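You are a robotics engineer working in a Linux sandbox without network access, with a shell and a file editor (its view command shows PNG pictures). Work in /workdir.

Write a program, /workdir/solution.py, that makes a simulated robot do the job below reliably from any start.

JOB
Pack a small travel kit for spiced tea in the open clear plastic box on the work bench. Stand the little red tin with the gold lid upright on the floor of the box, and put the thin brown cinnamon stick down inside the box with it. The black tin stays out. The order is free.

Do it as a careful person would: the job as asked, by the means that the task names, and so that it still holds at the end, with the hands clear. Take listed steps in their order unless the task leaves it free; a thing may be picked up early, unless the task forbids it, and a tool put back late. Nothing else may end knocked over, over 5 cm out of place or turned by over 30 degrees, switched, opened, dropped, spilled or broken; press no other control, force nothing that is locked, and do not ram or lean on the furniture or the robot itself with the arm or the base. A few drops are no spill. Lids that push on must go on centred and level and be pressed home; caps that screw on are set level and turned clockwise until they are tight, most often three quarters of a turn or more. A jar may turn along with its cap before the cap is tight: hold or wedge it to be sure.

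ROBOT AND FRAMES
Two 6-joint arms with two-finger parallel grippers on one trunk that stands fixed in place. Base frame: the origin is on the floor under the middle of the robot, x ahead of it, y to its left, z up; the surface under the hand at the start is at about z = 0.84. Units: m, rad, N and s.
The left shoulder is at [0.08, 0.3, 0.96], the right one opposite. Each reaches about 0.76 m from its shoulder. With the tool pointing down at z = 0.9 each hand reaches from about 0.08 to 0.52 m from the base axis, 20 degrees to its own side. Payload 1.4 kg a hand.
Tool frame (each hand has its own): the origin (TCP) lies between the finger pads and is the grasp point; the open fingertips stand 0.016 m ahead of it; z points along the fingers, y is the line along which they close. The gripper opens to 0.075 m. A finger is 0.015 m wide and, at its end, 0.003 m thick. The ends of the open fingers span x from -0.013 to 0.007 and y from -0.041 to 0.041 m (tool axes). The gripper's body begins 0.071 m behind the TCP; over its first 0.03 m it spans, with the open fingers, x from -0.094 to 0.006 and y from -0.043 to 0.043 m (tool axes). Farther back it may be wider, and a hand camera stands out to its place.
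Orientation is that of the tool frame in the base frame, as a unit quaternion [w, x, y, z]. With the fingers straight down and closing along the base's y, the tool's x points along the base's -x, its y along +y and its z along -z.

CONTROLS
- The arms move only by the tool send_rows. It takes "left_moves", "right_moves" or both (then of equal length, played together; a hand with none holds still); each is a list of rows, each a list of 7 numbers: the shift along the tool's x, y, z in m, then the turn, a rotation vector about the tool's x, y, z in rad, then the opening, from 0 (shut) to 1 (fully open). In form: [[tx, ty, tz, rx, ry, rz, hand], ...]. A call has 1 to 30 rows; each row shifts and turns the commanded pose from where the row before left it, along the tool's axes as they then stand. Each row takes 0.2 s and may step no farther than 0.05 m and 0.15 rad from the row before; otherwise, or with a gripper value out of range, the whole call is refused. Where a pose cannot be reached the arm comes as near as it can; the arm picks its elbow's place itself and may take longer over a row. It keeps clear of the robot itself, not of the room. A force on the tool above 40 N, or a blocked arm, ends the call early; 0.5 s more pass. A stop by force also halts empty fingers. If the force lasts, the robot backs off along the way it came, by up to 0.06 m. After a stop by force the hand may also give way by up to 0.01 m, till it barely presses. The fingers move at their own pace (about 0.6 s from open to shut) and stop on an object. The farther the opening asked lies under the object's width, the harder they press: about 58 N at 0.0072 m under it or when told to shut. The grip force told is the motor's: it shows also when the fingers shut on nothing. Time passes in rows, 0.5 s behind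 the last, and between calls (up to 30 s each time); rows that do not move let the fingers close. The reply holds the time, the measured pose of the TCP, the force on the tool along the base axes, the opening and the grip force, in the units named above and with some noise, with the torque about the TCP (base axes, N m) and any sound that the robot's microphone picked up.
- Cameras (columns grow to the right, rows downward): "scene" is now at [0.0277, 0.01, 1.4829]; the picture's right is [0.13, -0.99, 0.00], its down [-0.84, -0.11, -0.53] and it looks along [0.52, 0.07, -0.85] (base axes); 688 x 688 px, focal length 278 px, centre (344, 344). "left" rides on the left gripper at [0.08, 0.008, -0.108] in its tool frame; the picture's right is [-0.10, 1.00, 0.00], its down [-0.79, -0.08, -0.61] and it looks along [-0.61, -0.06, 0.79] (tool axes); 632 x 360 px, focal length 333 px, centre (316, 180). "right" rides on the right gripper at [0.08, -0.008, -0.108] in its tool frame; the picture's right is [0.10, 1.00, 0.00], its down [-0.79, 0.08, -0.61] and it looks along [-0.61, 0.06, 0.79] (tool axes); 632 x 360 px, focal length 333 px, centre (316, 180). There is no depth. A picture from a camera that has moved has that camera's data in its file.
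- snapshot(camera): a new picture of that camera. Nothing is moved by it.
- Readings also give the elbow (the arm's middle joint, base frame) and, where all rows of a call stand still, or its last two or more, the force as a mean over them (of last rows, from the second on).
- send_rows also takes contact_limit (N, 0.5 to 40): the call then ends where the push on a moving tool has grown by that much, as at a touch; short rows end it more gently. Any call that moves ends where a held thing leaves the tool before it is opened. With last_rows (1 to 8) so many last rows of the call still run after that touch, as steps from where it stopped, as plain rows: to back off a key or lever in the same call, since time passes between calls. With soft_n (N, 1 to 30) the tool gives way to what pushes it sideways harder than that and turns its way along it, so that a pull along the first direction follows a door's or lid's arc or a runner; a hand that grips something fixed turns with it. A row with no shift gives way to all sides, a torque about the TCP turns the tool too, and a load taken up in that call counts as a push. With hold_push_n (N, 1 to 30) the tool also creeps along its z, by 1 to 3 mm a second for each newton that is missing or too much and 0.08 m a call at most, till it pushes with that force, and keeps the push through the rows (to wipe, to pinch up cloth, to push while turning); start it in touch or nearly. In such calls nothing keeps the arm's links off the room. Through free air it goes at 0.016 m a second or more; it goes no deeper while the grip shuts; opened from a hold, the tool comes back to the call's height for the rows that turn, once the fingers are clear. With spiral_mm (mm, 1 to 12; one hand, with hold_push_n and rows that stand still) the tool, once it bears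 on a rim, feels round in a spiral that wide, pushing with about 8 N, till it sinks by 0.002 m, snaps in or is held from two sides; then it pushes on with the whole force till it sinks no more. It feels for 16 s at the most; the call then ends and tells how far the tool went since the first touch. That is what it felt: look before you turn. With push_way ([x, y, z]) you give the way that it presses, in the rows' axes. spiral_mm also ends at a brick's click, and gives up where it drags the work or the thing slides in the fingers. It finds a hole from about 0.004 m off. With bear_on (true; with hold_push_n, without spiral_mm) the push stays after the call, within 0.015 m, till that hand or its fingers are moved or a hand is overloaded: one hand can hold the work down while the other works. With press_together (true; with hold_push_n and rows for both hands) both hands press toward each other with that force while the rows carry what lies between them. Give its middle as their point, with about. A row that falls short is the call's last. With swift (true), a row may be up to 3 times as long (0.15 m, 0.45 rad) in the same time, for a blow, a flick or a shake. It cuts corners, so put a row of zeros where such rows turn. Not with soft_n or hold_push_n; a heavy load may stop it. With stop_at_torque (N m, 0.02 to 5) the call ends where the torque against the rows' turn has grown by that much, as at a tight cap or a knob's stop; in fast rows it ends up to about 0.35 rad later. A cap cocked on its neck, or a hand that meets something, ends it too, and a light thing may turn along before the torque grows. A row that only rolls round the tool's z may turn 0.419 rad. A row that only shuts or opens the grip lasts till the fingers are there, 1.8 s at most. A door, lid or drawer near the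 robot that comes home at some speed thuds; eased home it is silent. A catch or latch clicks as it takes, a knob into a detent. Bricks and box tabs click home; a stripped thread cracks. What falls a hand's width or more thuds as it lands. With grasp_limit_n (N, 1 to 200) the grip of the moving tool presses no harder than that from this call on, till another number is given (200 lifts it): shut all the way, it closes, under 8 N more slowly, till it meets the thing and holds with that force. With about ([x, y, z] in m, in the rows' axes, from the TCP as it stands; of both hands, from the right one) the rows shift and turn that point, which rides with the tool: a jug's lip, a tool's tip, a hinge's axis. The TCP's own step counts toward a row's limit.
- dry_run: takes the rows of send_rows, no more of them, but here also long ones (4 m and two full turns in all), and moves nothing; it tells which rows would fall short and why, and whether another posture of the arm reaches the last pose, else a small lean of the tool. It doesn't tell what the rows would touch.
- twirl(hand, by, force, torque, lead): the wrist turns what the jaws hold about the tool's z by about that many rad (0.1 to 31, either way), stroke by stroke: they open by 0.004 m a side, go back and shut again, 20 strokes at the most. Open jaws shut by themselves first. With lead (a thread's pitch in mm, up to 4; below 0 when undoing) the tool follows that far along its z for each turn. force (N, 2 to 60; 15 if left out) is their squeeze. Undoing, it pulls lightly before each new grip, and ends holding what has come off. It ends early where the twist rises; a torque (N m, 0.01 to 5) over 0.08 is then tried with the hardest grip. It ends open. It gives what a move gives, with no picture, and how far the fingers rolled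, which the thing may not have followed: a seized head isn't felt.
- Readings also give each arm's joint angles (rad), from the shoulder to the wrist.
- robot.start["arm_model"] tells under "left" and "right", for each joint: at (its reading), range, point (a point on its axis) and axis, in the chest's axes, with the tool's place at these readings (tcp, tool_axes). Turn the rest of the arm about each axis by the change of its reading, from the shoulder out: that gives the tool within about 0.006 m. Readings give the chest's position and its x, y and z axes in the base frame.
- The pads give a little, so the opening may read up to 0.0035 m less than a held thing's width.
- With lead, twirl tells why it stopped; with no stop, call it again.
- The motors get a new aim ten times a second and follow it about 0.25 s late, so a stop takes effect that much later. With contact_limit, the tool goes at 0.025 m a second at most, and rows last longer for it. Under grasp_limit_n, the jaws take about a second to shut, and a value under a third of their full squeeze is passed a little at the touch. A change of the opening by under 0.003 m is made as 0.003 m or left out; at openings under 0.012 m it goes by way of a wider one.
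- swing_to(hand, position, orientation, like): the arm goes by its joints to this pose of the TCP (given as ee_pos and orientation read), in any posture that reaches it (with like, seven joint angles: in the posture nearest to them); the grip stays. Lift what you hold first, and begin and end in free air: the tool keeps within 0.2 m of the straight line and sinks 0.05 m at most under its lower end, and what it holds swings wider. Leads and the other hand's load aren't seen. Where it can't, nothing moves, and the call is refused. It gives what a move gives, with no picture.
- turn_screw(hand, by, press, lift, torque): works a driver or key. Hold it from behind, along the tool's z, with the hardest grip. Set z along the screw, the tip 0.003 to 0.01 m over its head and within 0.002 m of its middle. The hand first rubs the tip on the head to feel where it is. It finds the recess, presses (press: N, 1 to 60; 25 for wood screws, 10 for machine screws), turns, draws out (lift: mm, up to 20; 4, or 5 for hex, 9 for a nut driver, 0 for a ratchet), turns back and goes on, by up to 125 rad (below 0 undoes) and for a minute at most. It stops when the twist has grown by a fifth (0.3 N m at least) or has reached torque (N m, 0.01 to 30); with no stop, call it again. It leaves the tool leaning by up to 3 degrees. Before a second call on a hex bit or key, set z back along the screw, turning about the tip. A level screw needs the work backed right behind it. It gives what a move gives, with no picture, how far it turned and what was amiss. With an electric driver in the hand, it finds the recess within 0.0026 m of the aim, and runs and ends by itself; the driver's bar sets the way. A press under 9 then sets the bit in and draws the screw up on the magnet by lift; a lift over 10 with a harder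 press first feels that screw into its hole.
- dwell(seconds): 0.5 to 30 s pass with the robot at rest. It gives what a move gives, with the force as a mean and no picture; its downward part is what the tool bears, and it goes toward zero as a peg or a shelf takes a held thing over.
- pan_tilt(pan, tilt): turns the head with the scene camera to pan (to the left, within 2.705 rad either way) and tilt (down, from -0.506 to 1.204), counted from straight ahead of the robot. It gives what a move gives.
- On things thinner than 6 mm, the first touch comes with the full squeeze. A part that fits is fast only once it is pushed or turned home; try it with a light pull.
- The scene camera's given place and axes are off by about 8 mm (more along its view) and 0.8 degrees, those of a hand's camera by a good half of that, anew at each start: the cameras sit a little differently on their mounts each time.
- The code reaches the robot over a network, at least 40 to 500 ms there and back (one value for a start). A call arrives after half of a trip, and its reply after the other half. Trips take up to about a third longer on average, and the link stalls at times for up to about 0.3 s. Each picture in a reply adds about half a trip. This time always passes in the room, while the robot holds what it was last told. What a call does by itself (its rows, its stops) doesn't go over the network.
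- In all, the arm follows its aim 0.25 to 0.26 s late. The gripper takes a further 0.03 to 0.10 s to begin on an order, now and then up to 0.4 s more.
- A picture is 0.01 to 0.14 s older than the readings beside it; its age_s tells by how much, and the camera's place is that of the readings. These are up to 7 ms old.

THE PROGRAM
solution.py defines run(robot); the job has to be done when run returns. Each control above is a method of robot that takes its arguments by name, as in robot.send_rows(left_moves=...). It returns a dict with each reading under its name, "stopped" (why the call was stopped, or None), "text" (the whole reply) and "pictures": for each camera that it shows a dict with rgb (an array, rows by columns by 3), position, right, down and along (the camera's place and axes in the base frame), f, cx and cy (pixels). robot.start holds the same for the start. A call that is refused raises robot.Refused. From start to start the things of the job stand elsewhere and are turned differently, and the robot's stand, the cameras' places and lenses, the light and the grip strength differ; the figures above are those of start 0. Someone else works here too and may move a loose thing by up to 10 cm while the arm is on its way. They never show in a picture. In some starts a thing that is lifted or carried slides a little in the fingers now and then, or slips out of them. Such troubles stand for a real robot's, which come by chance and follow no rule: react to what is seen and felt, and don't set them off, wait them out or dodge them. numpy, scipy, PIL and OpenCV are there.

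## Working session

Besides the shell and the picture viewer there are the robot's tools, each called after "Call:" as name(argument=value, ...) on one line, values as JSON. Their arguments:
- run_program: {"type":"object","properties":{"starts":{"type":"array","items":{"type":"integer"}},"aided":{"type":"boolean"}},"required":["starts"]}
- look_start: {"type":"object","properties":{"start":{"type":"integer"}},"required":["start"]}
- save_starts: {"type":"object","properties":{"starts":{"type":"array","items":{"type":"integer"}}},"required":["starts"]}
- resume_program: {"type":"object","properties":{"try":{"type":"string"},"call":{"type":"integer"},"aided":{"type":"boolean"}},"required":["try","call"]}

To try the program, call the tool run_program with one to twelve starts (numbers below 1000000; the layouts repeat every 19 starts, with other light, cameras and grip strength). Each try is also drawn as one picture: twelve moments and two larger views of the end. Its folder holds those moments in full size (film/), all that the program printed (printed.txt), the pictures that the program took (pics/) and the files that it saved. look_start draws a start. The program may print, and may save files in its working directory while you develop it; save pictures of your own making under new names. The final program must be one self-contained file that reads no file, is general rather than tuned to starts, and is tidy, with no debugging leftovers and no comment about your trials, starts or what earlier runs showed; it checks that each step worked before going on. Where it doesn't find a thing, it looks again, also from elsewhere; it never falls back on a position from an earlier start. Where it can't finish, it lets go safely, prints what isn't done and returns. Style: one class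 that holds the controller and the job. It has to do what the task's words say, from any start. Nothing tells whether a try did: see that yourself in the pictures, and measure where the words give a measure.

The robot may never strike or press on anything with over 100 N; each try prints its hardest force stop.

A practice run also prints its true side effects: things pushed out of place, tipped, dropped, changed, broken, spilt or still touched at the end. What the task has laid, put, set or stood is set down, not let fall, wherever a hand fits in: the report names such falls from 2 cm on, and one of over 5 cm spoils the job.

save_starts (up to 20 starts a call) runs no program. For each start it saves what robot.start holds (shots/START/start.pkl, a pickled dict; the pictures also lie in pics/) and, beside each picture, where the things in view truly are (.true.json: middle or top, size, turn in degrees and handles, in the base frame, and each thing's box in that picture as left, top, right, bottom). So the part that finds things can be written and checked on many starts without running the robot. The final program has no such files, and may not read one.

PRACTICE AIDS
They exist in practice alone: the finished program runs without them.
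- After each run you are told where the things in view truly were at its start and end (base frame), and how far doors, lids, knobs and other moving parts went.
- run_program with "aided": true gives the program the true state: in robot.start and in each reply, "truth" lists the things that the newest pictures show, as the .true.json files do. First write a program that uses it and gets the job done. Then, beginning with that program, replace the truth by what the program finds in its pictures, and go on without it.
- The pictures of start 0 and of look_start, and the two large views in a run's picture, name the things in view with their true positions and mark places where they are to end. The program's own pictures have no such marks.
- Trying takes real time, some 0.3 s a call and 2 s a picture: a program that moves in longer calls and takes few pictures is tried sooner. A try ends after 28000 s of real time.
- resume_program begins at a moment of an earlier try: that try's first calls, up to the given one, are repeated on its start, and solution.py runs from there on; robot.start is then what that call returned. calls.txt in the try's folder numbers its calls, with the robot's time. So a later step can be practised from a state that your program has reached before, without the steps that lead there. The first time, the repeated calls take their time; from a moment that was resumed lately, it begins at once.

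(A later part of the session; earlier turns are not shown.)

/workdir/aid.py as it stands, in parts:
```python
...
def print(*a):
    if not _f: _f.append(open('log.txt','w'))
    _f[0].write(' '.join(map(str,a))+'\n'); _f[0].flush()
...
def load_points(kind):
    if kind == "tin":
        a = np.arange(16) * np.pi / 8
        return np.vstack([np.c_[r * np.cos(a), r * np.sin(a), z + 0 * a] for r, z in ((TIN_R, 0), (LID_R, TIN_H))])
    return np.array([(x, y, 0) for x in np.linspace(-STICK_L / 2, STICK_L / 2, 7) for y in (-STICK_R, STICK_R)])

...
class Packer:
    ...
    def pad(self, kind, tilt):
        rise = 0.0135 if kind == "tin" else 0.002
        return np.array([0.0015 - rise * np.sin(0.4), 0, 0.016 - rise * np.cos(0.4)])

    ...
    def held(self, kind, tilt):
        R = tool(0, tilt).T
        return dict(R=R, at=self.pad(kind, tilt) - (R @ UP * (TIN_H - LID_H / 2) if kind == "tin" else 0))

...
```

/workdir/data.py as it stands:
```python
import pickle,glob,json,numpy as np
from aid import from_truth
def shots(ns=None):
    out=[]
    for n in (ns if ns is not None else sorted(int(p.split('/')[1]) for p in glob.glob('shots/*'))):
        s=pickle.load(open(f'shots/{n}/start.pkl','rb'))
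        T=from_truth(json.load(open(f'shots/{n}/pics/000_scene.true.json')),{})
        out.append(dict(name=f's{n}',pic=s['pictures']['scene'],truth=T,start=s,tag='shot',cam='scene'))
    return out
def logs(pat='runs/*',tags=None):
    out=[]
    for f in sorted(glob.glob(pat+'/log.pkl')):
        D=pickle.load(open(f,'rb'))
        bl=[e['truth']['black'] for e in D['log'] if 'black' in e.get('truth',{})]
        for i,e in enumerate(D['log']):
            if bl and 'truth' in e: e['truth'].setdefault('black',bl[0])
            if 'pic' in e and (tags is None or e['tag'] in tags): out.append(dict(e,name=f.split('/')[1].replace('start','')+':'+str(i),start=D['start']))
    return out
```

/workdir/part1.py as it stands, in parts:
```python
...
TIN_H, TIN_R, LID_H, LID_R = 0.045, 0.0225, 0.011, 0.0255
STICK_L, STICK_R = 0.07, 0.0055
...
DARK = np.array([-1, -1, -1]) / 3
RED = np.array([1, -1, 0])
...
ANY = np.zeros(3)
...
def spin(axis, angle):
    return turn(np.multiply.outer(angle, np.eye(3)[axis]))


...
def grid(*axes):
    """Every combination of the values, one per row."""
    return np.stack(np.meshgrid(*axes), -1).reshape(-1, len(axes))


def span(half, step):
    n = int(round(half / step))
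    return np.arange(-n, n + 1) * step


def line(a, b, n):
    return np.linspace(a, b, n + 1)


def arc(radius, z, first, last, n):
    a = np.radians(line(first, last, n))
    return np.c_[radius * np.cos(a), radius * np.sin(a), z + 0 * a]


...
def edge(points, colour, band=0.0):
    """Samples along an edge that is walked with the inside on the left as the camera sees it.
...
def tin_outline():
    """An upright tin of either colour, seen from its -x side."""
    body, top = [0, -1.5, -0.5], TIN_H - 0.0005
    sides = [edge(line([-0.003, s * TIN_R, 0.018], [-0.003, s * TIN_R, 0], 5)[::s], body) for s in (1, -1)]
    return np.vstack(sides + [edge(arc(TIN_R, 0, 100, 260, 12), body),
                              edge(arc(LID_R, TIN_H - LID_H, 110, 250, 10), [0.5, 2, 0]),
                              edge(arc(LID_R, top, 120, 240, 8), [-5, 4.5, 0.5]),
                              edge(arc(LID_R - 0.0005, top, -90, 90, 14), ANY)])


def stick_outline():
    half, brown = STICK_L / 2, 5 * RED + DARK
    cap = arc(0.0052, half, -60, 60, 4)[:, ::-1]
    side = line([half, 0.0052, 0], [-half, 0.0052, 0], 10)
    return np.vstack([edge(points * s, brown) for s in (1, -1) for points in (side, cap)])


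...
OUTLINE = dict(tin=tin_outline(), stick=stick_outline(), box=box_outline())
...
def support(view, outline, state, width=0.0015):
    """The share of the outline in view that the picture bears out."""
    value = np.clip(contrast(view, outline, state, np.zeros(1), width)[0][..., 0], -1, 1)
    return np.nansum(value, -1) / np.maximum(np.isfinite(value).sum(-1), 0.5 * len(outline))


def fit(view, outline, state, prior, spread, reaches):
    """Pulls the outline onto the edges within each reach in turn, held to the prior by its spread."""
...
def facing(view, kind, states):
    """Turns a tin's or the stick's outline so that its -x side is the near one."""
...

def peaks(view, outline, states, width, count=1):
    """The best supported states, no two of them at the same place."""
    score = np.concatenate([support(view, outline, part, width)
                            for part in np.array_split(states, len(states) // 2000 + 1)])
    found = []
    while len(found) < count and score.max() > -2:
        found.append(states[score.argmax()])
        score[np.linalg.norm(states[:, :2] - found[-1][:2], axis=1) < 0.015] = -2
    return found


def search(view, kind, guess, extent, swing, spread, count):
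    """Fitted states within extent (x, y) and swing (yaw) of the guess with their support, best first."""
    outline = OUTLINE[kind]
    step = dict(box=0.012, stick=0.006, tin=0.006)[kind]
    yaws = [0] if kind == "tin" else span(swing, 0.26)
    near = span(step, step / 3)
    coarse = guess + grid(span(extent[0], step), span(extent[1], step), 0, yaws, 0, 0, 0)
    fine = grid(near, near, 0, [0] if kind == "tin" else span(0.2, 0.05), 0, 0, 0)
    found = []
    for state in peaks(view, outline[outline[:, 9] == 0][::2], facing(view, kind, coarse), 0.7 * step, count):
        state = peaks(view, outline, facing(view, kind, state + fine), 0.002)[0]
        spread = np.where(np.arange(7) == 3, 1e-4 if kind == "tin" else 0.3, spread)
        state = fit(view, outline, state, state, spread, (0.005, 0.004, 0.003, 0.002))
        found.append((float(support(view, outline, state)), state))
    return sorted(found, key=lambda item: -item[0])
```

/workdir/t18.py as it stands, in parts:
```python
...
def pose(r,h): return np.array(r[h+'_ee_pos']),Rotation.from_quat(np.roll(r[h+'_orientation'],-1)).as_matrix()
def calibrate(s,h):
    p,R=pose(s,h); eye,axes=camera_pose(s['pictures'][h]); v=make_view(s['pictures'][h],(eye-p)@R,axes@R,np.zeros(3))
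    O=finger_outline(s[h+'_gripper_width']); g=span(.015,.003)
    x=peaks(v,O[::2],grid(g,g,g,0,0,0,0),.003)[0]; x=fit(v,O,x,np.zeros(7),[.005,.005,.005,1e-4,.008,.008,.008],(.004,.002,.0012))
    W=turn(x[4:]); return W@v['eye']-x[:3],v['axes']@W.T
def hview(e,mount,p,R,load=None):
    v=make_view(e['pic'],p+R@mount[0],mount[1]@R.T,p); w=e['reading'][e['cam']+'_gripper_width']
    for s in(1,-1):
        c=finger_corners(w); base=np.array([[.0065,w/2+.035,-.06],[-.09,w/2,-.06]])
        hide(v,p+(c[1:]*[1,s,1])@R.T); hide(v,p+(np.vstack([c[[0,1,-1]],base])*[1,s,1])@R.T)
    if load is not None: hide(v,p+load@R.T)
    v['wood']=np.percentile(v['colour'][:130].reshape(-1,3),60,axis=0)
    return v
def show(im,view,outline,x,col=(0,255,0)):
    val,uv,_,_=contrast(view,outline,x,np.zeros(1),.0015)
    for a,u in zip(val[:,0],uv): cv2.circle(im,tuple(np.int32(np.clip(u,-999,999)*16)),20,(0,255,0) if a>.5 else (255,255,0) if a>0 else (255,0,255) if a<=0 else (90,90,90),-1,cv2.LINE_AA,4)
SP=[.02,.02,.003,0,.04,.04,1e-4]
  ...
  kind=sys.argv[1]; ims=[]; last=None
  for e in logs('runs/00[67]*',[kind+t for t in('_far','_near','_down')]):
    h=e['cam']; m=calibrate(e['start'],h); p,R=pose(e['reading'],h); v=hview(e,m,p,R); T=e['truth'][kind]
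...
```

View /workdir/v/a.png

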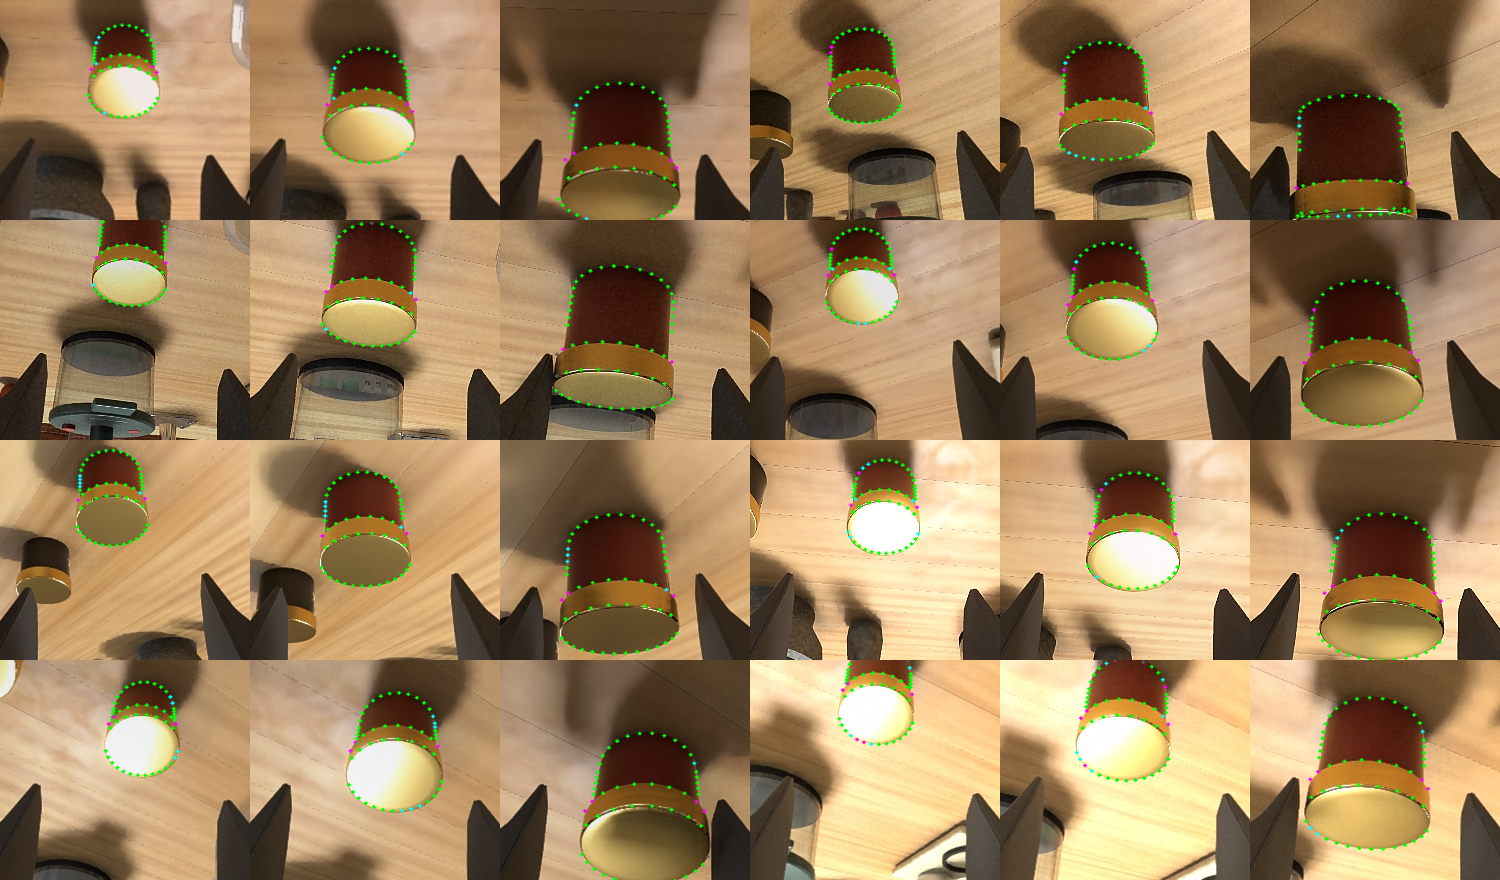

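View /workdir/v/b.png

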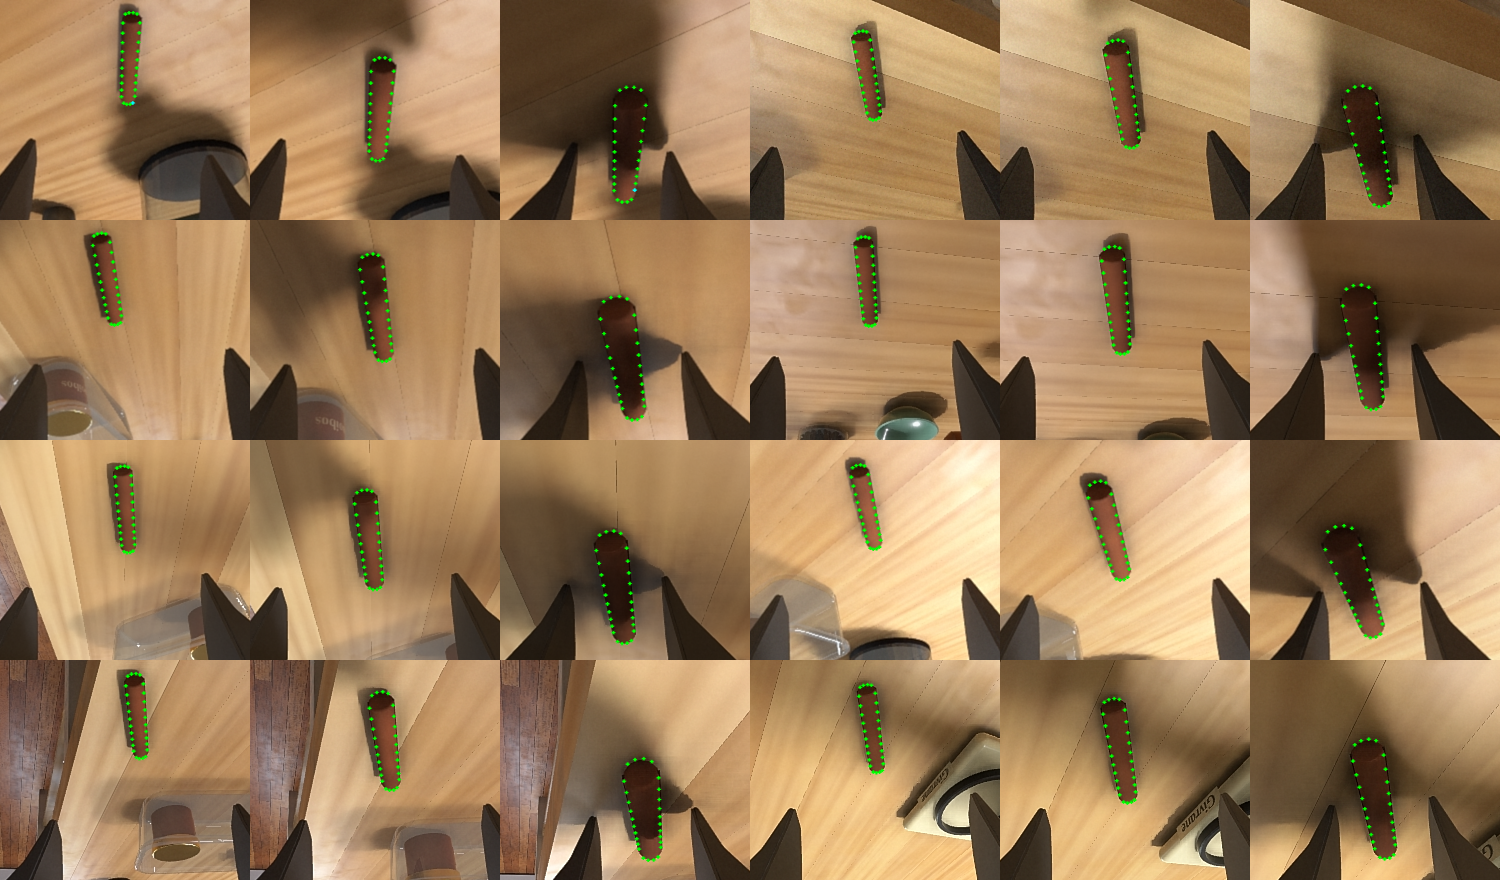

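```bash
cd /workdir && cat > t19.py <<'E'
from t18 import *
import part1
M={}
def drift(kind):
  out=[]
  for e in E[kind]:
    h=e['cam']; key=(e['name'].split(':')[0],h)
    if key not in M: M[key]=calibrate(e['start'],h)
    p,R=pose(e['reading'],h); v=hview(e,M[key],p,R); T=e['truth'][kind]
    g=np.r_[T['at'],T['yaw'],0,0,0]; s,x=search(v,kind,g,(.012,.012),.1,SP,1)[0]
    Y=spin(2,np.arctan2(-R[1,0],-R[0,0])); out.append(np.r_[(x[:3]-g[:3])@Y*1e3,np.degrees(x[4:]@Y)[:2],s*100])
  A=np.array(out).reshape(-1,3,6)
  return ' | '.join(str(np.median(A[:,i],0)) for i in range(3))+'  sd(down-near) '+str(np.median(np.abs((A[:,2]-A[:,1])[:,:3]),0))
E={k:logs('runs/00[67]*',[k+t for t in('_far','_near','_down')]) for k in('tin','stick')}
def so(r,half,rc):
    brown=5*RED+DARK; cap=arc(rc,half,-60,60,4)[:,::-1]; side=line([half,r,0],[-half,r,0],10)
    return np.vstack([edge(p*s,brown) for s in(1,-1) for p in(side,cap)])
for a in ((.0052,.035,.0052),(.0055,.035,.0055),(.0058,.035,.0055),(.0055,.0358,.0055)):
    OUTLINE['stick']=so(*a); print(a,drift('stick'))
def to(rb,rl,H,rt):
    body=[0,-1.5,-.5]; sides=[edge(line([-0.003,s*rb,0.018],[-0.003,s*rb,0],5)[::s],body) for s in(1,-1)]
    return np.vstack(sides+[edge(arc(rb,0,100,260,12),body),edge(arc(rl,.034,120,240,10),[0.5,2,0]),edge(arc(rl,H,130,230,8),[-5,4.5,0.5]),edge(arc(rt,H,-90,90,14),ANY)])
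for a in ((.0225,.0255,.0445,.025),(.0222,.0255,.0445,.0245),(.0225,.025,.045,.0245),(.0225,.025,.044,.0245),(.022,.025,.0445,.024)):
    OUTLINE['tin']=to(*a); print(a,drift('tin'))
E
python t19.py
cat > t20.py <<'E'
from t18 import *
import aid
ims=[]
for e in logs('runs/00[67]*',[k+t for k in('tin','stick') for t in('_boxfar','_boxnear','_after')]):
    h=e['cam']; m=calibrate(e['start'],h); p,R=pose(e['reading'],h); T=e['truth']['box']; load=None; kind=e['tag'].split('_')[0]
    if 'box' in e['tag']:
        load=np.vstack([(aid.load_points(kind)*(1.1,1.1,1)+(0,0,dz))@hd['R'].T+hd['at'] for dz in(-.005,.005) for hd in [aid.Packer.held(type('x',(),{'pad':lambda s,a,b:aid.Packer.pad(None,a,b)})(),kind,t) for t in (.3,.5)]])
    v=hview(e,m,p,R,load)
    g=np.r_[T['at'],T['yaw'],0,0,0]; r=search(v,'box',g,(.04,.04),.3,SP,4); s,x=r[0]
    o=max([a for a,y in r if np.linalg.norm(y[:2]-x[:2])>.02]+[0])
    print(e['name'],e['tag'][-4:],f'{s:.2f}/{o:.2f}',(x[:3]-g[:3])*1e3,np.degrees([(x[3]-g[3]+1.57)%np.pi-1.57,*x[4:6]]),end='\n' if 'after' in e['tag'] else ' | ')
    im=e['pic']['rgb'][...,::-1].copy(); show(im,v,OUTLINE['box'],x); ims.append(im[:220,70:560])
ims=ims[6:24]; cv2.imwrite('v/a.png',np.vstack([np.hstack(ims[i:i+3]) for i in range(0,len(ims),3)]))
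E
python t20.py
```

```text
(0.0052, 0.035, 0.0052) [  2.9   0.    2.1   0.2  -0.7 100. ] | [ -0.2   1.2   3.    0.3  -1.1 100. ] | [ -4.6   0.8   3.    0.3  -1.7 100. ]  sd(down-near) [4.6 0.5 0.5]
(0.0055, 0.035, 0.0055) [  4.2  -0.    1.6   0.2  -1.1 100. ] | [  1.    1.1   2.3   0.3  -1.4 100. ] | [ -2.5   1.1   1.2   0.2  -1.2 100. ]  sd(down-near) [3.2 0.6 0.7]
(0.0058, 0.035, 0.0055) [  4.5  -0.2   1.1   0.1  -1.  100. ] | [  1.3   0.6   1.4   0.1  -1.  100. ] | [ -1.    1.    0.    0.1  -0.8 100. ]  sd(down-near) [2.2 0.6 1.4]
(0.0055, 0.0358, 0.0055) [  7.5  -0.2   1.3   0.1  -2.  100. ] | [  2.8   1.    1.9   0.2  -2.2 100. ] | [-1.6  1.1  0.9  0.2 -1.6 99.6]  sd(down-near) [4.4 0.6 0.7]
(0.0225, 0.0255, 0.0445, 0.025) [ 4.5 -2.3 -1.4 -0.2 -0.4 87.3] | [ 2.4 -2.7  0.7 -0.2  0.1 85.7] | [ 1.6 -2.2  1.3 -0.9  0.6 86.8]  sd(down-near) [1.  0.7 0.7]
(0.0222, 0.0255, 0.0445, 0.0245) [ 2.6 -2.3  0.2 -0.1 -0.5 87.1] | [ 1.2 -2.7  2.  -0.3  0.1 85.7] | [ 0.5 -2.1  2.2 -1.   0.5 86.8]  sd(down-near) [0.7 0.8 0.7]
(0.0225, 0.025, 0.045, 0.0245) [ 2.8 -1.9 -1.8 -0.1  0.5 88. ] | [ 1.3 -2.8  0.4 -0.1  1.  86.1] | [ 1.4 -2.2  1.1 -0.8  1.3 87.6]  sd(down-near) [0.7 0.7 0.6]
(0.0225, 0.025, 0.044, 0.0245) [ 1.3 -1.8  0.  -0.1  0.3 87.8] | [-0.  -2.5  2.3 -0.1  0.8 85.7] | [ 0.4 -2.1  2.5 -0.8  1.3 86.9]  sd(down-near) [0.6 0.7 0.5]
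(0.022, 0.025, 0.0445, 0.024) [ 0.5 -1.7  1.7 -0.2  0.1 86. ] | [-0.8 -2.5  3.  -0.2  0.8 85.9] | [-0.5 -2.   2.8 -0.9  1.1 87.3]  sd(down-near) [0.6 0.7 0.8]
006_2:6 xfar 0.80/0.00 [-3.1  3.4 -0.3] [4.4 0.  2.4] | 006_2:7 near 0.87/0.00 [-3.2  0.2  1.3] [3.7 1.1 1.9] | 006_2:10 fter 0.73/0.00 [-2.1  3.5 -0.1] [3.7 0.5 2.1]
006_2:17 xfar 0.81/0.48 [0.1 0.5 1.8] [1.9 0.3 3.3] | 006_2:18 near 0.78/0.00 [6.3 0.2 2.1] [ 3.5 -0.5  1.5] | 006_2:21 fter 0.80/0.00 [-0.2  0.3  2.1] [2.3 0.3 3.1]
007_0:5 xfar 0.57/0.23 [ 9.7  9.4 -0.1] [ 0.7 -0.1  2. ] | 007_0:6 near 0.33/0.18 [14.6  1.5  3. ] [ 5.5 -0.4 -1.1] | 007_0:7 fter 0.46/0.30 [19.2 13.3  2.9] [1.  2.  0.4]
007_0:13 xfar 0.78/0.27 [-0.1 -2.6  5.2] [ 2.7 -1.1  2.1] | 007_0:14 near 0.74/0.39 [2.7 2.  3.6] [ 1.6 -0.1  1.2] | 007_0:15 fter 0.61/0.31 [ 1.8 -1.6  4.3] [ 1.3 -1.1  1.3]
007_1:5 xfar 0.45/0.42 [-20.6  -7.8  -5.5] [2.1 1.7 2. ] | 007_1:6 near 0.50/0.27 [  3.7 -13.3  -3.9] [ 4.5 -1.3 -2. ] | 007_1:7 fter 0.47/0.00 [-16.2 -25.6  -0.8] [ 2.6 -0.3  0. ]
007_1:13 xfar 0.91/0.59 [-0.1 -0.1  1.7] [ 1.1  0.2 -2.2] | 007_1:14 near 0.81/0.55 [-2.5 -1.9 -0.1] [ 1.   0.4 -0.4] | 007_1:15 fter 0.90/0.42 [0.1 1.3 2.3] [ 1.6  0.  -2.2]
007_13:5 xfar 0.74/0.00 [0.2 2.  0.3] [-2.1  0.4  0.8] | 007_13:6 near 0.82/0.00 [ 4.8 -6.4  0.4] [-1.9 -1.9 -0.9] | 007_13:7 fter 0.74/0.00 [ 0.6  0.5 -0.1] [-0.8  0.5  0.8]
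007_13:13 xfar 0.70/0.00 [-0.8 -0.6  2. ] [-2.   1.  -0.4] | 007_13:14 near 0.67/0.37 [ 1.3 -2.4  1. ] [-0.8 -0.2 -1.3] | 007_13:15 fter 0.65/0.37 [-0.8  0.9  2.9] [-1.3  0.4 -0.3]
007_16:5 xfar 0.83/0.00 [ 1.  -1.   0.3] [-2.3  0.5 -0.4] | 007_16:6 near 0.98/0.00 [ 5.2 -1.4 -0.6] [-2.6 -0.5 -1.7] | 007_16:7 fter 0.78/0.28 [ 0.3 -2.3  0.6] [-2.7  0.6 -0.4]
007_16:13 xfar 0.77/0.42 [ 0.8 -2.5 -1.1] [-0.8  0.2 -1.8] | 007_16:14 near 0.72/0.48 [ 1.4 -3.5 -1. ] [-1.2 -0.9 -3.1] | 007_16:15 fter 0.75/0.47 [-1.1 -1.8 -1.2] [-1.4  0.6 -0.7]
007_17:5 xfar 0.75/0.00 [-4.1  5.4  0.8] [ 0.8 -0.3  0.5] | 007_17:6 near 0.83/0.00 [3.5 0.2 1.1] [-0.6 -1.6 -2.1] | 007_17:7 fter 0.55/0.24 [-2.5  5.3  0.1] [ 1.  -0.   0.6]
007_17:13 xfar 0.88/0.31 [-2.3  2.4  1. ] [ 2.8  1.5 -2.6] | 007_17:14 near 0.81/0.00 [-4.   1.1  0.2] [ 2.4  1.6 -2. ] | 007_17:15 fter 0.82/0.00 [-0.   3.4  2. ] [ 3.6  1.2 -2.8]
007_5:5 xfar 0.43/0.42 [3.4 7.6 5.5] [-4.7 -3.6  1.1] | 007_5:6 near 0.44/0.34 [3.4 8.8 5. ] [-2.9 -2.8 -0.3] | 007_5:7 fter 0.85/0.32 [7.2 4.8 7. ] [-4.1 -3.5 -0.1]
007_5:13 xfar 0.94/0.25 [ 1.6  3.5 -1.9] [ 1.3 -1.7 -1. ] | 007_5:14 near 0.87/0.46 [ 2.3  3.7 -2.2] [ 2.  -1.  -1.2] | 007_5:15 fter 0.91/0.33 [ 1.4  4.4 -1.3] [ 2.  -2.4 -1.1]
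007_7:5 xfar 0.64/0.36 [ 1.8 -8.  -5.3] [-1.9  0.1 -3.1] | 007_7:6 near 0.36/0.26 [  4.5 -12.1  -1.5] [ 2.8  1.  -4.1] | 007_7:7 fter 0.61/0.40 [  5.6 -10.5  -5.8] [-0.4 -0.3 -4.4]
007_7:13 xfar 0.84/0.21 [-3.2 -3.2 -0.2] [3.3 2.2 0. ] | 007_7:14 near 0.85/0.00 [-4.5 -2.1  2.6] [2.1 2.  0.1] | 007_7:15 fter 0.84/0.00 [-2.2 -1.6  1.9] [ 0.7  2.4 -0.8]
007_9:5 xfar 0.76/0.22 [-0.5  1.5 -0.6] [2.  0.6 2.3] | 007_9:6 near 0.74/0.30 [4.6 0.7 0.1] [ 1.9  1.2 -0.5] | 007_9:7 fter 0.66/0.21 [-0.1 -3.1 -0.4] [ 3.5 -0.1  1.9]
007_9:13 xfar 0.90/0.58 [4.2 2.  2. ] [-0.6  0.2 -1.9] | 007_9:14 near 0.81/0.50 [-0.3  0.9  1.3] [ 1.2 -0.5  0.4] | 007_9:15 fter 0.87/0.00 [4.5 1.2 2.3] [ 0.4 -0.5 -1.9]
```

View /workdir/v/a.png

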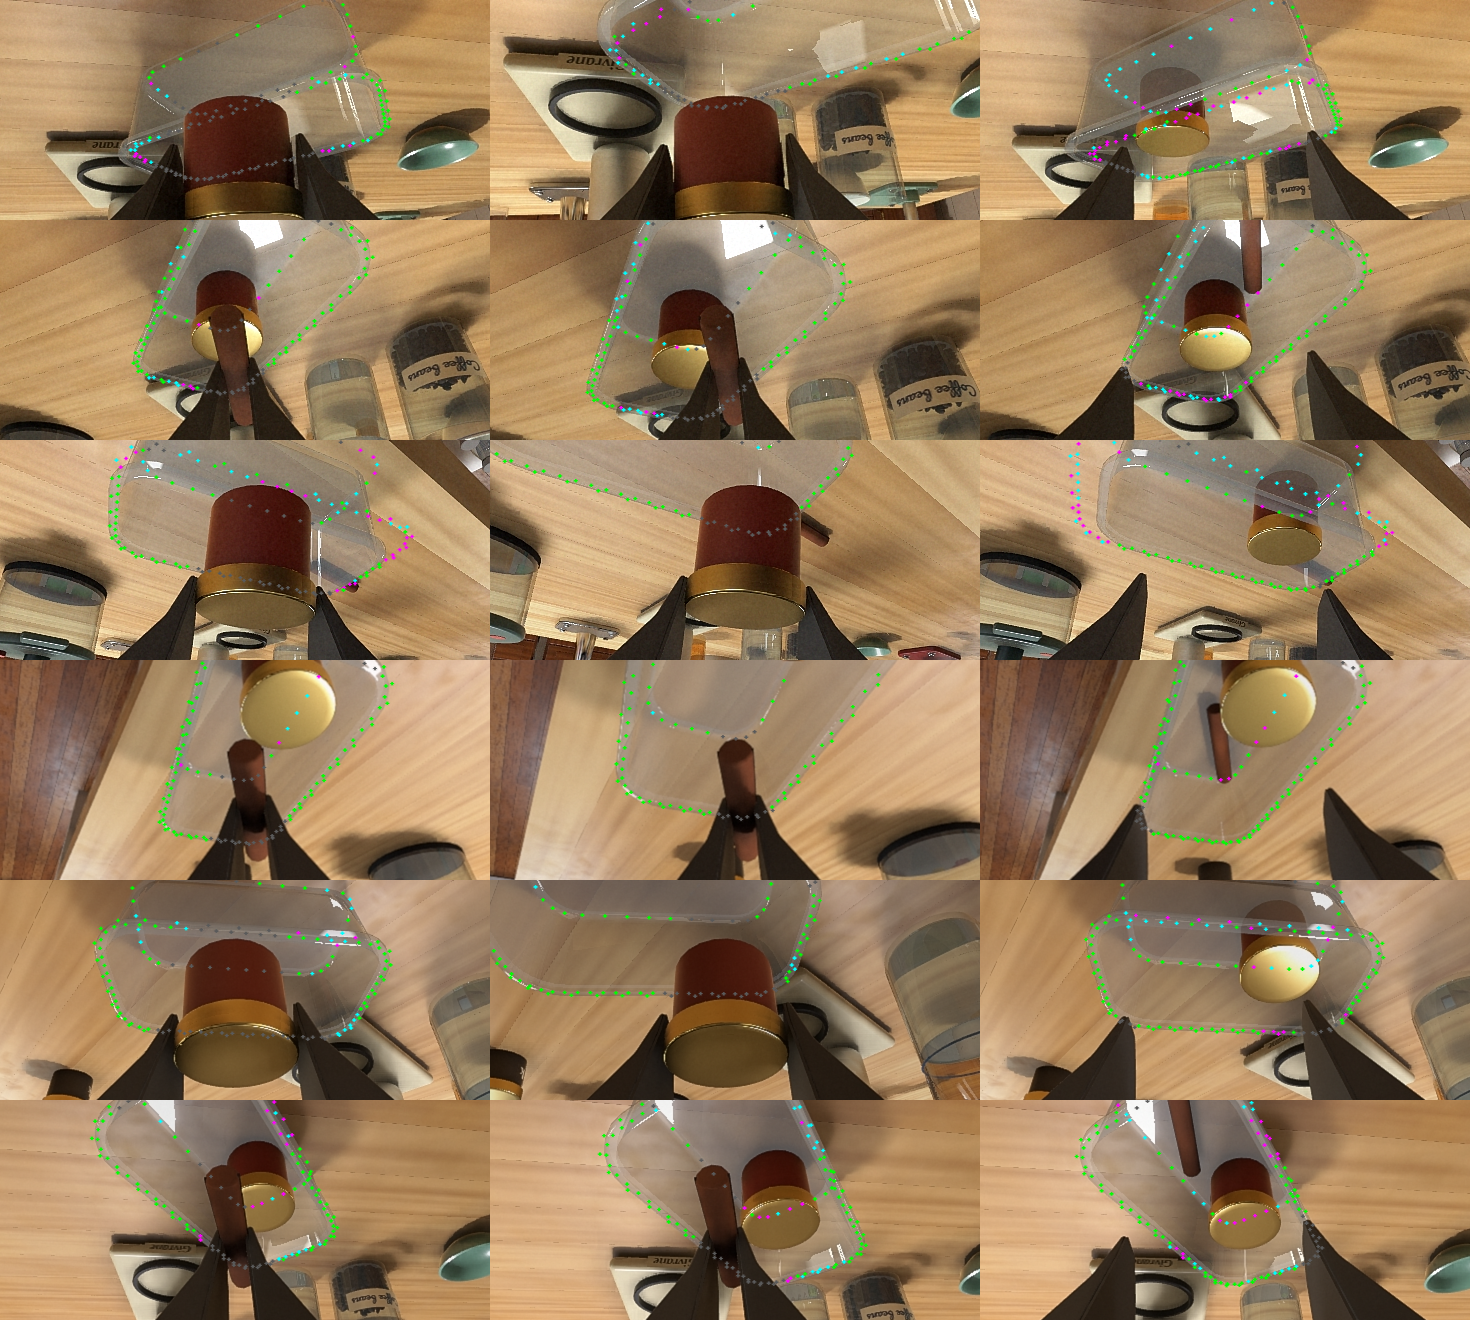

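```bash
cd /workdir && python - <<'E'
s=open('part1.py').read()
old=s[s.index("def peaks"):]
new='''def peaks(view, outline, states, width, count=1):
    """The best supported states, no two of them alike."""
    score = np.concatenate([support(view, outline, part, width)
                            for part in np.array_split(states, len(states) // 2000 + 1)])
    found = []
    while len(found) < count and score.max() > -2:
        found.append(states[score.argmax()])
        score[np.linalg.norm((states - found[-1]) * [1, 1, 1, 0.03, 0.3, 0.3, 0.3], axis=1) < 0.015] = -2
    return found


def search(view, kind, guess, extent, swing, spread, count):
    """Fitted states within extent (x, y) and swing (yaw) of the guess with their support, best first."""
    outline = OUTLINE[kind]
    step = 0.01 if kind == "box" else 0.006
    yaws = [0] if kind == "tin" else span(swing, 0.2)
    tilts = span(2 * spread[4], 0.04) if kind == "box" else [0]
    coarse = guess + grid(span(extent[0], step), span(extent[1], step), 0, yaws, tilts, tilts, 0)
    near = span(step, step / 3)
    fine = grid(near, near, 0, [0] if kind == "tin" else span(0.15, 0.05), 0, 0, 0)
    spread = np.r_[spread[:3], 1e-4 if kind == "tin" else 0.3, spread[4:]]
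    found = []
    for state in peaks(view, outline[outline[:, 9] == 0][::2], facing(view, kind, coarse), 0.7 * step, count):
        state = peaks(view, outline, facing(view, kind, state + fine), 0.002)[0]
        state = fit(view, outline, state, np.r_[state[:2], guess[2], state[3], guess[4:]], spread,
                    (0.006, 0.005, 0.004, 0.003, 0.002))
        found.append((float(support(view, outline, state)), state))
    return sorted(found, key=lambda item: -item[0])


'''
s=s.replace(old,new)
s=s.replace("cap = arc(0.0052, half","cap = arc(STICK_R, half").replace("line([half, 0.0052, 0], [-half, 0.0052, 0], 10)","line([half, 0.0058, 0], [-half, 0.0058, 0], 10)")
s=s.replace('''body, top = [0, -1.5, -0.5], TIN_H - 0.0005''','''body, top, lid = [0, -1.5, -0.5], TIN_H - 0.0007, LID_R - 0.0005''').replace("arc(LID_R, TIN_H - LID_H, 110, 250, 10)","arc(lid, TIN_H - LID_H, 120, 240, 10)").replace("arc(LID_R, top, 120, 240, 8)","arc(lid, top, 130, 230, 8)").replace("arc(LID_R - 0.0005, top","arc(lid - 0.0005, top")
open('part1.py','w').write(s)
s=open('t20.py').read()
s=s.replace("SP,4)","SP,12)").replace("print(e['name'],e['tag'][-4:],f'{s:.2f}/{o:.2f}'","print(e['name'] if 'far' in e['tag'] else '',f'{s:.2f}/{o:.2f}'")
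s=s.replace("ims.append(im[:220,70:560])","ims+=[im[:220,70:560]] if e['name'][:6] in('007_0:','007_1:','007_5:','007_7:') and kind=='tin' else []").replace("ims=ims[6:24]; ","")
open('t20.py','w').write(s)
E
time python t20.py
```

```text
006_2:6 0.80/0.00 [-3.   3.5 -0.2] [4.4 0.1 2.4] |  0.88/0.00 [-3.2  0.3  1.3] [3.2 1.2 1.9] |  0.73/0.00 [-2.2  3.4 -0.2] [3.7 0.5 2.1]
006_2:17 0.82/0.69 [ 0.2 -0.   1.2] [ 2.2 -0.1  3.3] |  0.79/0.00 [4.7 2.2 2.2] [2.2 0.6 2. ] |  0.80/0.74 [-0.3  0.3  2.1] [2.3 0.2 3.2]
007_0:5 0.66/0.43 [6.6 8.1 2.3] [0.2 0.7 2.9] |  0.38/0.35 [ 3.6 -1.8  4. ] [ 0.6 -1.   2.5] |  0.58/0.43 [ 0.  -2.2  3.6] [ 2.3 -1.2  3.7]
007_0:13 0.80/0.47 [-0.4 -2.5  5. ] [ 2.8 -1.1  2.4] |  0.74/0.00 [2.5 2.  3.6] [ 1.4 -0.1  1.1] |  0.65/0.46 [ 0.8 -0.8  3.3] [ 0.6 -0.   2.5]
007_1:5 0.81/0.48 [-2.7 -5.9 -7.9] [ 0.8  1.1 -1.4] |  0.50/0.12 [  3.6 -13.   -4.4] [ 4.4 -1.3 -1.6] |  0.61/0.60 [-16.6  -9.   -3.9] [-3.5  3.   1.7]
007_1:13 0.91/0.00 [ 0.2 -0.1  1.7] [ 1.1  0.3 -2.3] |  0.82/0.00 [-2.4 -1.1 -0.1] [ 0.8  0.7 -0.5] |  0.91/0.00 [0.7 1.4 2.1] [ 1.5  0.2 -2.4]
007_13:5 0.76/0.43 [-0.2  2.8 -0.3] [-1.8  0.9  1.1] |  0.83/0.00 [ 5.4 -6.8  0.2] [-2.2 -2.  -1.1] |  0.74/0.00 [ 0.1  0.5 -0.3] [-0.7  0.5  1.2]
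007_13:13 0.72/0.38 [-1.4  0.2  2.6] [-2.6  1.4 -0.3] |  0.68/0.00 [ 0.8 -2.1  0.3] [-0.9  0.2 -0.4] |  0.65/0.37 [-0.9  1.   2.9] [-1.3  0.4 -0.3]
007_16:5 0.84/0.00 [ 0.9 -1.1  0.2] [-1.9  0.4 -0.4] |  0.99/0.00 [ 5.7 -1.7 -0.7] [-2.6 -0.6 -1.9] |  0.81/0.00 [-1.2 -0.6 -0.9] [-1.9  1.5  0.5]
007_16:13 0.75/0.68 [ 1.3 -4.9 -2.3] [-1.6 -1.2 -2.1] |  0.73/0.20 [ 1.4 -3.6 -1. ] [-1.3 -0.9 -3.2] |  0.75/0.65 [-0.1 -1.7 -1.9] [-1.6  0.2 -0.9]
007_17:5 0.75/0.00 [-3.9  5.5  0.6] [ 0.6 -0.2  0.6] |  0.84/0.00 [3.1 0.2 1.1] [-0.7 -1.5 -1.9] |  0.55/0.00 [-2.6  5.1  0.1] [ 1.  -0.1  0.7]
007_17:13 0.89/0.00 [-1.8  3.1  1.5] [ 2.9  1.5 -2.8] |  0.81/0.45 [-3.7  1.2  0.1] [ 2.5  1.6 -2.2] |  0.84/0.00 [0.3 6.7 1.8] [ 3.6  1.8 -2.9]
007_5:5 0.44/0.38 [4.9 7.6 5.6] [-4.6 -3.7  1. ] |  0.39/0.23 [ 6.2 28.6 -0.8] [-4.2  5.9  3.2] |  0.86/0.55 [3.1 4.9 6.4] [-4.2 -3.2  1. ]
007_5:13 0.95/0.00 [ 0.7  5.5 -1.6] [ 1.5 -0.9 -0.9] |  0.87/0.00 [ 2.6  3.7 -2.2] [ 2.  -1.  -1.2] |  0.92/0.00 [ 1.2  4.1 -0.8] [ 1.9 -2.7 -1.3]
007_7:5 0.69/0.32 [ 6.6 -5.9 -5.9] [-0.9  1.1 -5.6] |  0.26/0.20 [-17.9  22.3  -3.2] [ 1.5  2.1 -0.2] |  0.62/0.23 [  6.3 -10.6  -6. ] [-0.4 -0.4 -4.7]
007_7:13 0.83/0.00 [-2.5 -3.2  0.1] [ 3.   2.1 -0.3] |  0.86/0.00 [-5.  -2.7  2.5] [2.5 1.8 0.4] |  0.85/0.00 [-2.1 -2.2  2.1] [ 0.8  2.  -0.9]
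007_9:5 0.76/0.51 [-0.7  1.2 -0.8] [1.9 0.5 2.4] |  0.75/0.00 [ 4.3  0.6 -0. ] [ 1.9  1.1 -0.4] |  0.66/0.32 [-0.1 -3.2 -0.3] [ 3.6 -0.2  1.9]
007_9:13 0.91/0.67 [3.8 2.7 2.3] [-0.6  0.2 -1.8] |  0.81/0.50 [-0.5  0.9  1.2] [ 1.4 -0.7  0.3] |  0.87/0.50 [4.3 1.2 2.2] [ 0.5 -0.3 -1.8]
real	0m14.317s
user	0m14.429s
sys	0m0.092s
```

View /workdir/v/a.png

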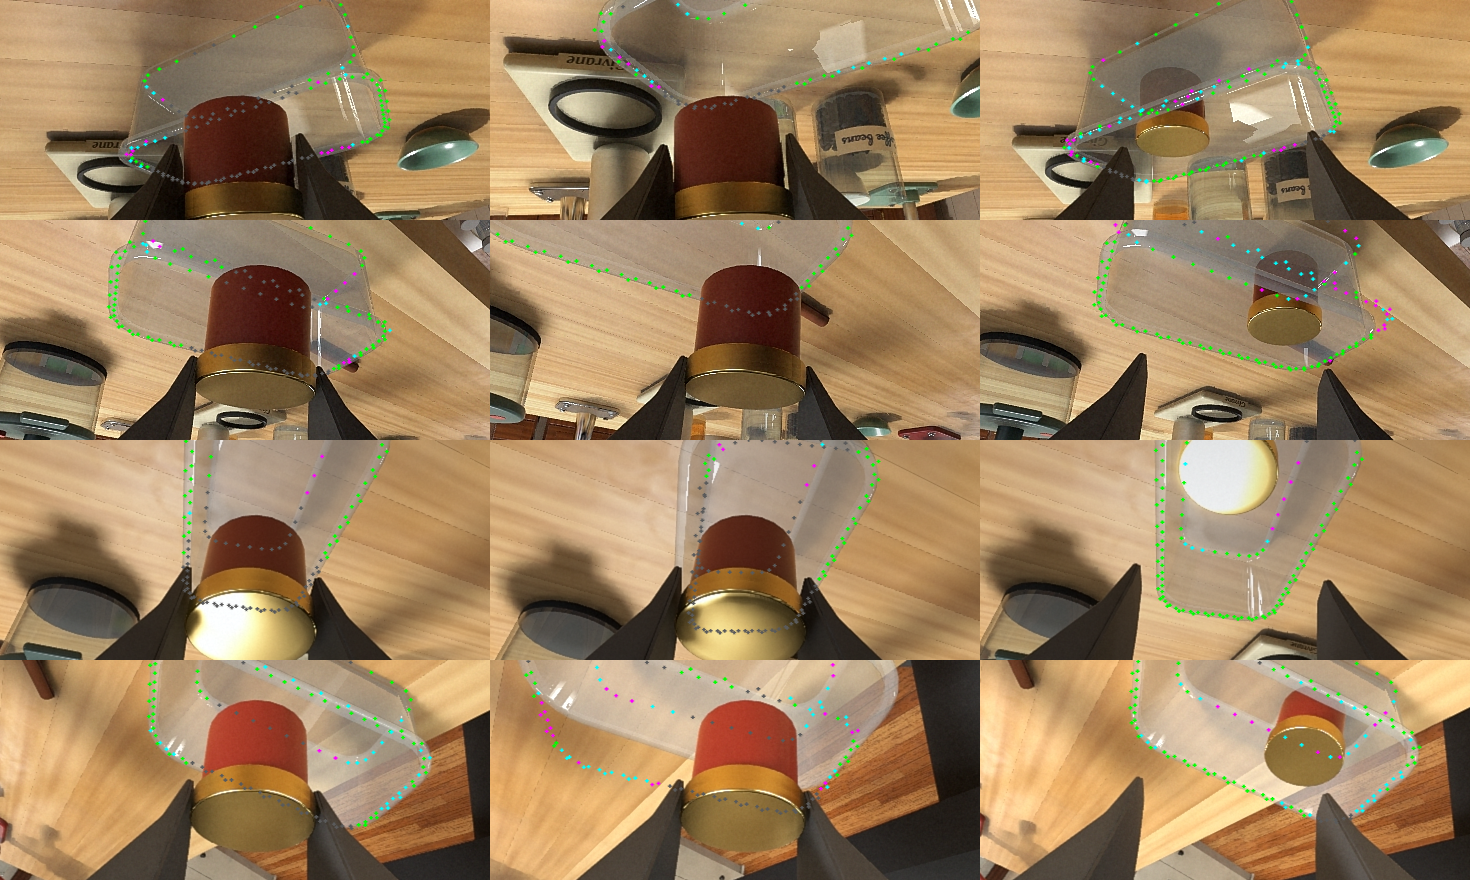

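```bash
cd /workdir && grep -h -A1 "  lower" runs/007_start{17,1,9}/log.txt | cut -c1-260 | grep -v '^--'; grep -h settle runs/007_start{17,1}/log.txt | cut -c1-200; python - <<'E'
import pickle
s=pickle.load(open('/workdir/shots/0/start.pkl','rb'))
print([k for k in s]); print(s['arm_model']['left']['range'])
E
```

```text
  lower [10.6 10.4 10.5  9. ] [-0.8, 1.2, 1.3]
  low 59.9 [ 0.4909 -0.1057  0.8944] lag [0.5 0.1 5.4] [-0.8, -0.1, 1.3] 0.0502 16.7
  lower [ 8.9  8.3  6.9  4.6  2.6 -0.  -1.1 -1.3 -1.5] [1.4, 1.2, 1.7, 2.7, 3.4, 3.7, 5.5, 6.2]
  low 104.9 [0.4738 0.0952 0.8574] lag [ 2.3 -0.7 14.4] [-0.8, 1.4, 6.2] 0.0399 0.1
  lower [18.2 14.9 13.9 11.2  5.6  3.5  1.9  1.8  1.2] [2.5, 1.7, 1.7, 0.4, -0.9, 1.9, 4.8, 5.0]
  low 134.2 [ 0.5022 -0.0417  0.8635] lag [ 1.3 -1.2 13.2] [6.0, -3.0, 5.0] 0.0099 20.4
  lower [11.5 10.4  9.7  8.   6.6  3.6  3.3  2.3  1.7] [0.7, 1.9, 2.6, 2.2, 2.2, 1.9, 3.9, 2.8]
  low 50.6 [0.4643 0.0677 0.8862] lag [ 5.7  2.4 13.7] [2.6, 2.5, 2.8] 0.0492 16.3
  lower [10.2  8.6  7.2  4.3  1.6 -0.3 -2.2 -2.3 -2.5] [1.0, 0.7, 0.8, 1.7, 1.4, 3.7, 4.4, 4.8]
  low 90.7 [0.5317 0.1845 0.8569] lag [ 1.9 -0.3 14.3] [2.9, 0.3, 4.8] 0.0399 0.0
  lower [15.9 14.3 12.2  8.4  6.2  3.7 -0.1 -0.6 -0.8 -1.4] [0.2, 0.9, 1.3, 2.5, 1.9, 1.4, 4.1, 4.3, 5.4]
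  low 113.4 [0.4737 0.0187 0.8615] lag [ 1.1 -1.9 14.1] [-0.1, 0.2, 5.4] 0.0096 23.8
  lower [16.  14.2 10.6  8.   4.6  1.7 -1.4 -2.6 -2.7 -3.2] [1.7, 1.4, 1.8, 0.9, 1.0, 1.2, 4.6, 5.0, 7.3]
  low 50.4 [0.5069 0.1277 0.8818] lag [ 1.4 -1.4 12.2] [2.9, -1.2, 7.3] 0.0497 16.2
  lower [13.2 10.6  6.4  3.   0.6 -1.8 -1.9 -2.1 -2.3] [1.3, 0.9, 1.5, 2.0, 2.3, 4.5, 6.7, 8.2]
  low 82.3 [0.4521 0.3744 0.8571] lag [ 2.5  0.8 13.7] [1.3, 0.9, 8.2] 0.0388 0.0
  lower [15.1 13.9 10.8  7.7  5.4  2.3 -0.9 -1.1 -1.7 -2. ] [1.9, 1.8, 0.7, 1.4, 2.3, 1.4, 3.3, 5.0, 8.2]
  low 105.7 [0.4766 0.1839 0.8609] lag [ 2.7  0.7 13.5] [2.9, 0.7, 8.2] 0.0098 17.3
  settle [[-0.7, -0.7, 0.4]]
  settle [[1.0, 0.5, 6.4], [0.2, -0.0, 1.5], [0.3, -0.3, 1.3], [-0.4, -0.4, -1.1], [-0.5, -0.6, -1.1], [-0.5, -0.1, -1.4]]
  settle [[-3.3, -2.0, 0.0], [0.1, -0.2, 0.1]]
  settle [[-1.1, -0.9, -0.3], [-1.2, -0.8, -0.3], [-1.1, -0.9, -0.3], [-0.4, -0.1, -0.1]]
  settle [[0.5, 1.5, 0.5]]
  settle [[-2.9, 2.4, -0.0], [-0.5, 0.3, 0.1]]
  settle [[-1.0, 3.1, 0.5], [1.5, 0.0, 0.4]]
  settle [[0.2, 0.3, 0.6]]
  settle [[-3.3, -1.0, 0.2], [1.7, 0.8, 0.3]]
  settle [[-3.1, -0.9, 2.8], [0.2, 0.6, 2.0], [0.5, 0.5, 1.0]]
  settle [[-1.4, -2.4, 0.0], [0.2, -0.0, 0.1]]
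  settle [[-0.4, 1.1, -0.1]]
  settle [[-1.1, 1.8, 0.4]]
  settle [[1.1, 0.6, 0.6], [1.0, 0.6, 0.6], [-0.6, -0.4, 0.2]]
  settle [[-0.2, 0.3, 0.3]]
  settle [[0.8, -1.8, 0.7], [-0.7, -0.4, 0.4]]
['stopped', 'text', 'time_s', 'left_ee_pos', 'left_orientation', 'left_force', 'left_moment', 'left_gripper_width', 'left_finger_force', 'left_joint angles', 'left_elbow', 'right_ee_pos', 'right_orientation', 'right_force', 'right_moment', 'right_gripper_width', 'right_finger_force', 'right_joint angles', 'right_elbow', 'chest position', 'chest axes', 'head pan, tilt', 'pictures', 'arm_model']
[[-2.58309, 3.01942], [-1.53589, 2.05949], [0.0, 0.0], [0.03491, 3.05433], [-1.53589, 1.53589], [0.03491, 3.10669], [-2.05949, 2.05949]]
```

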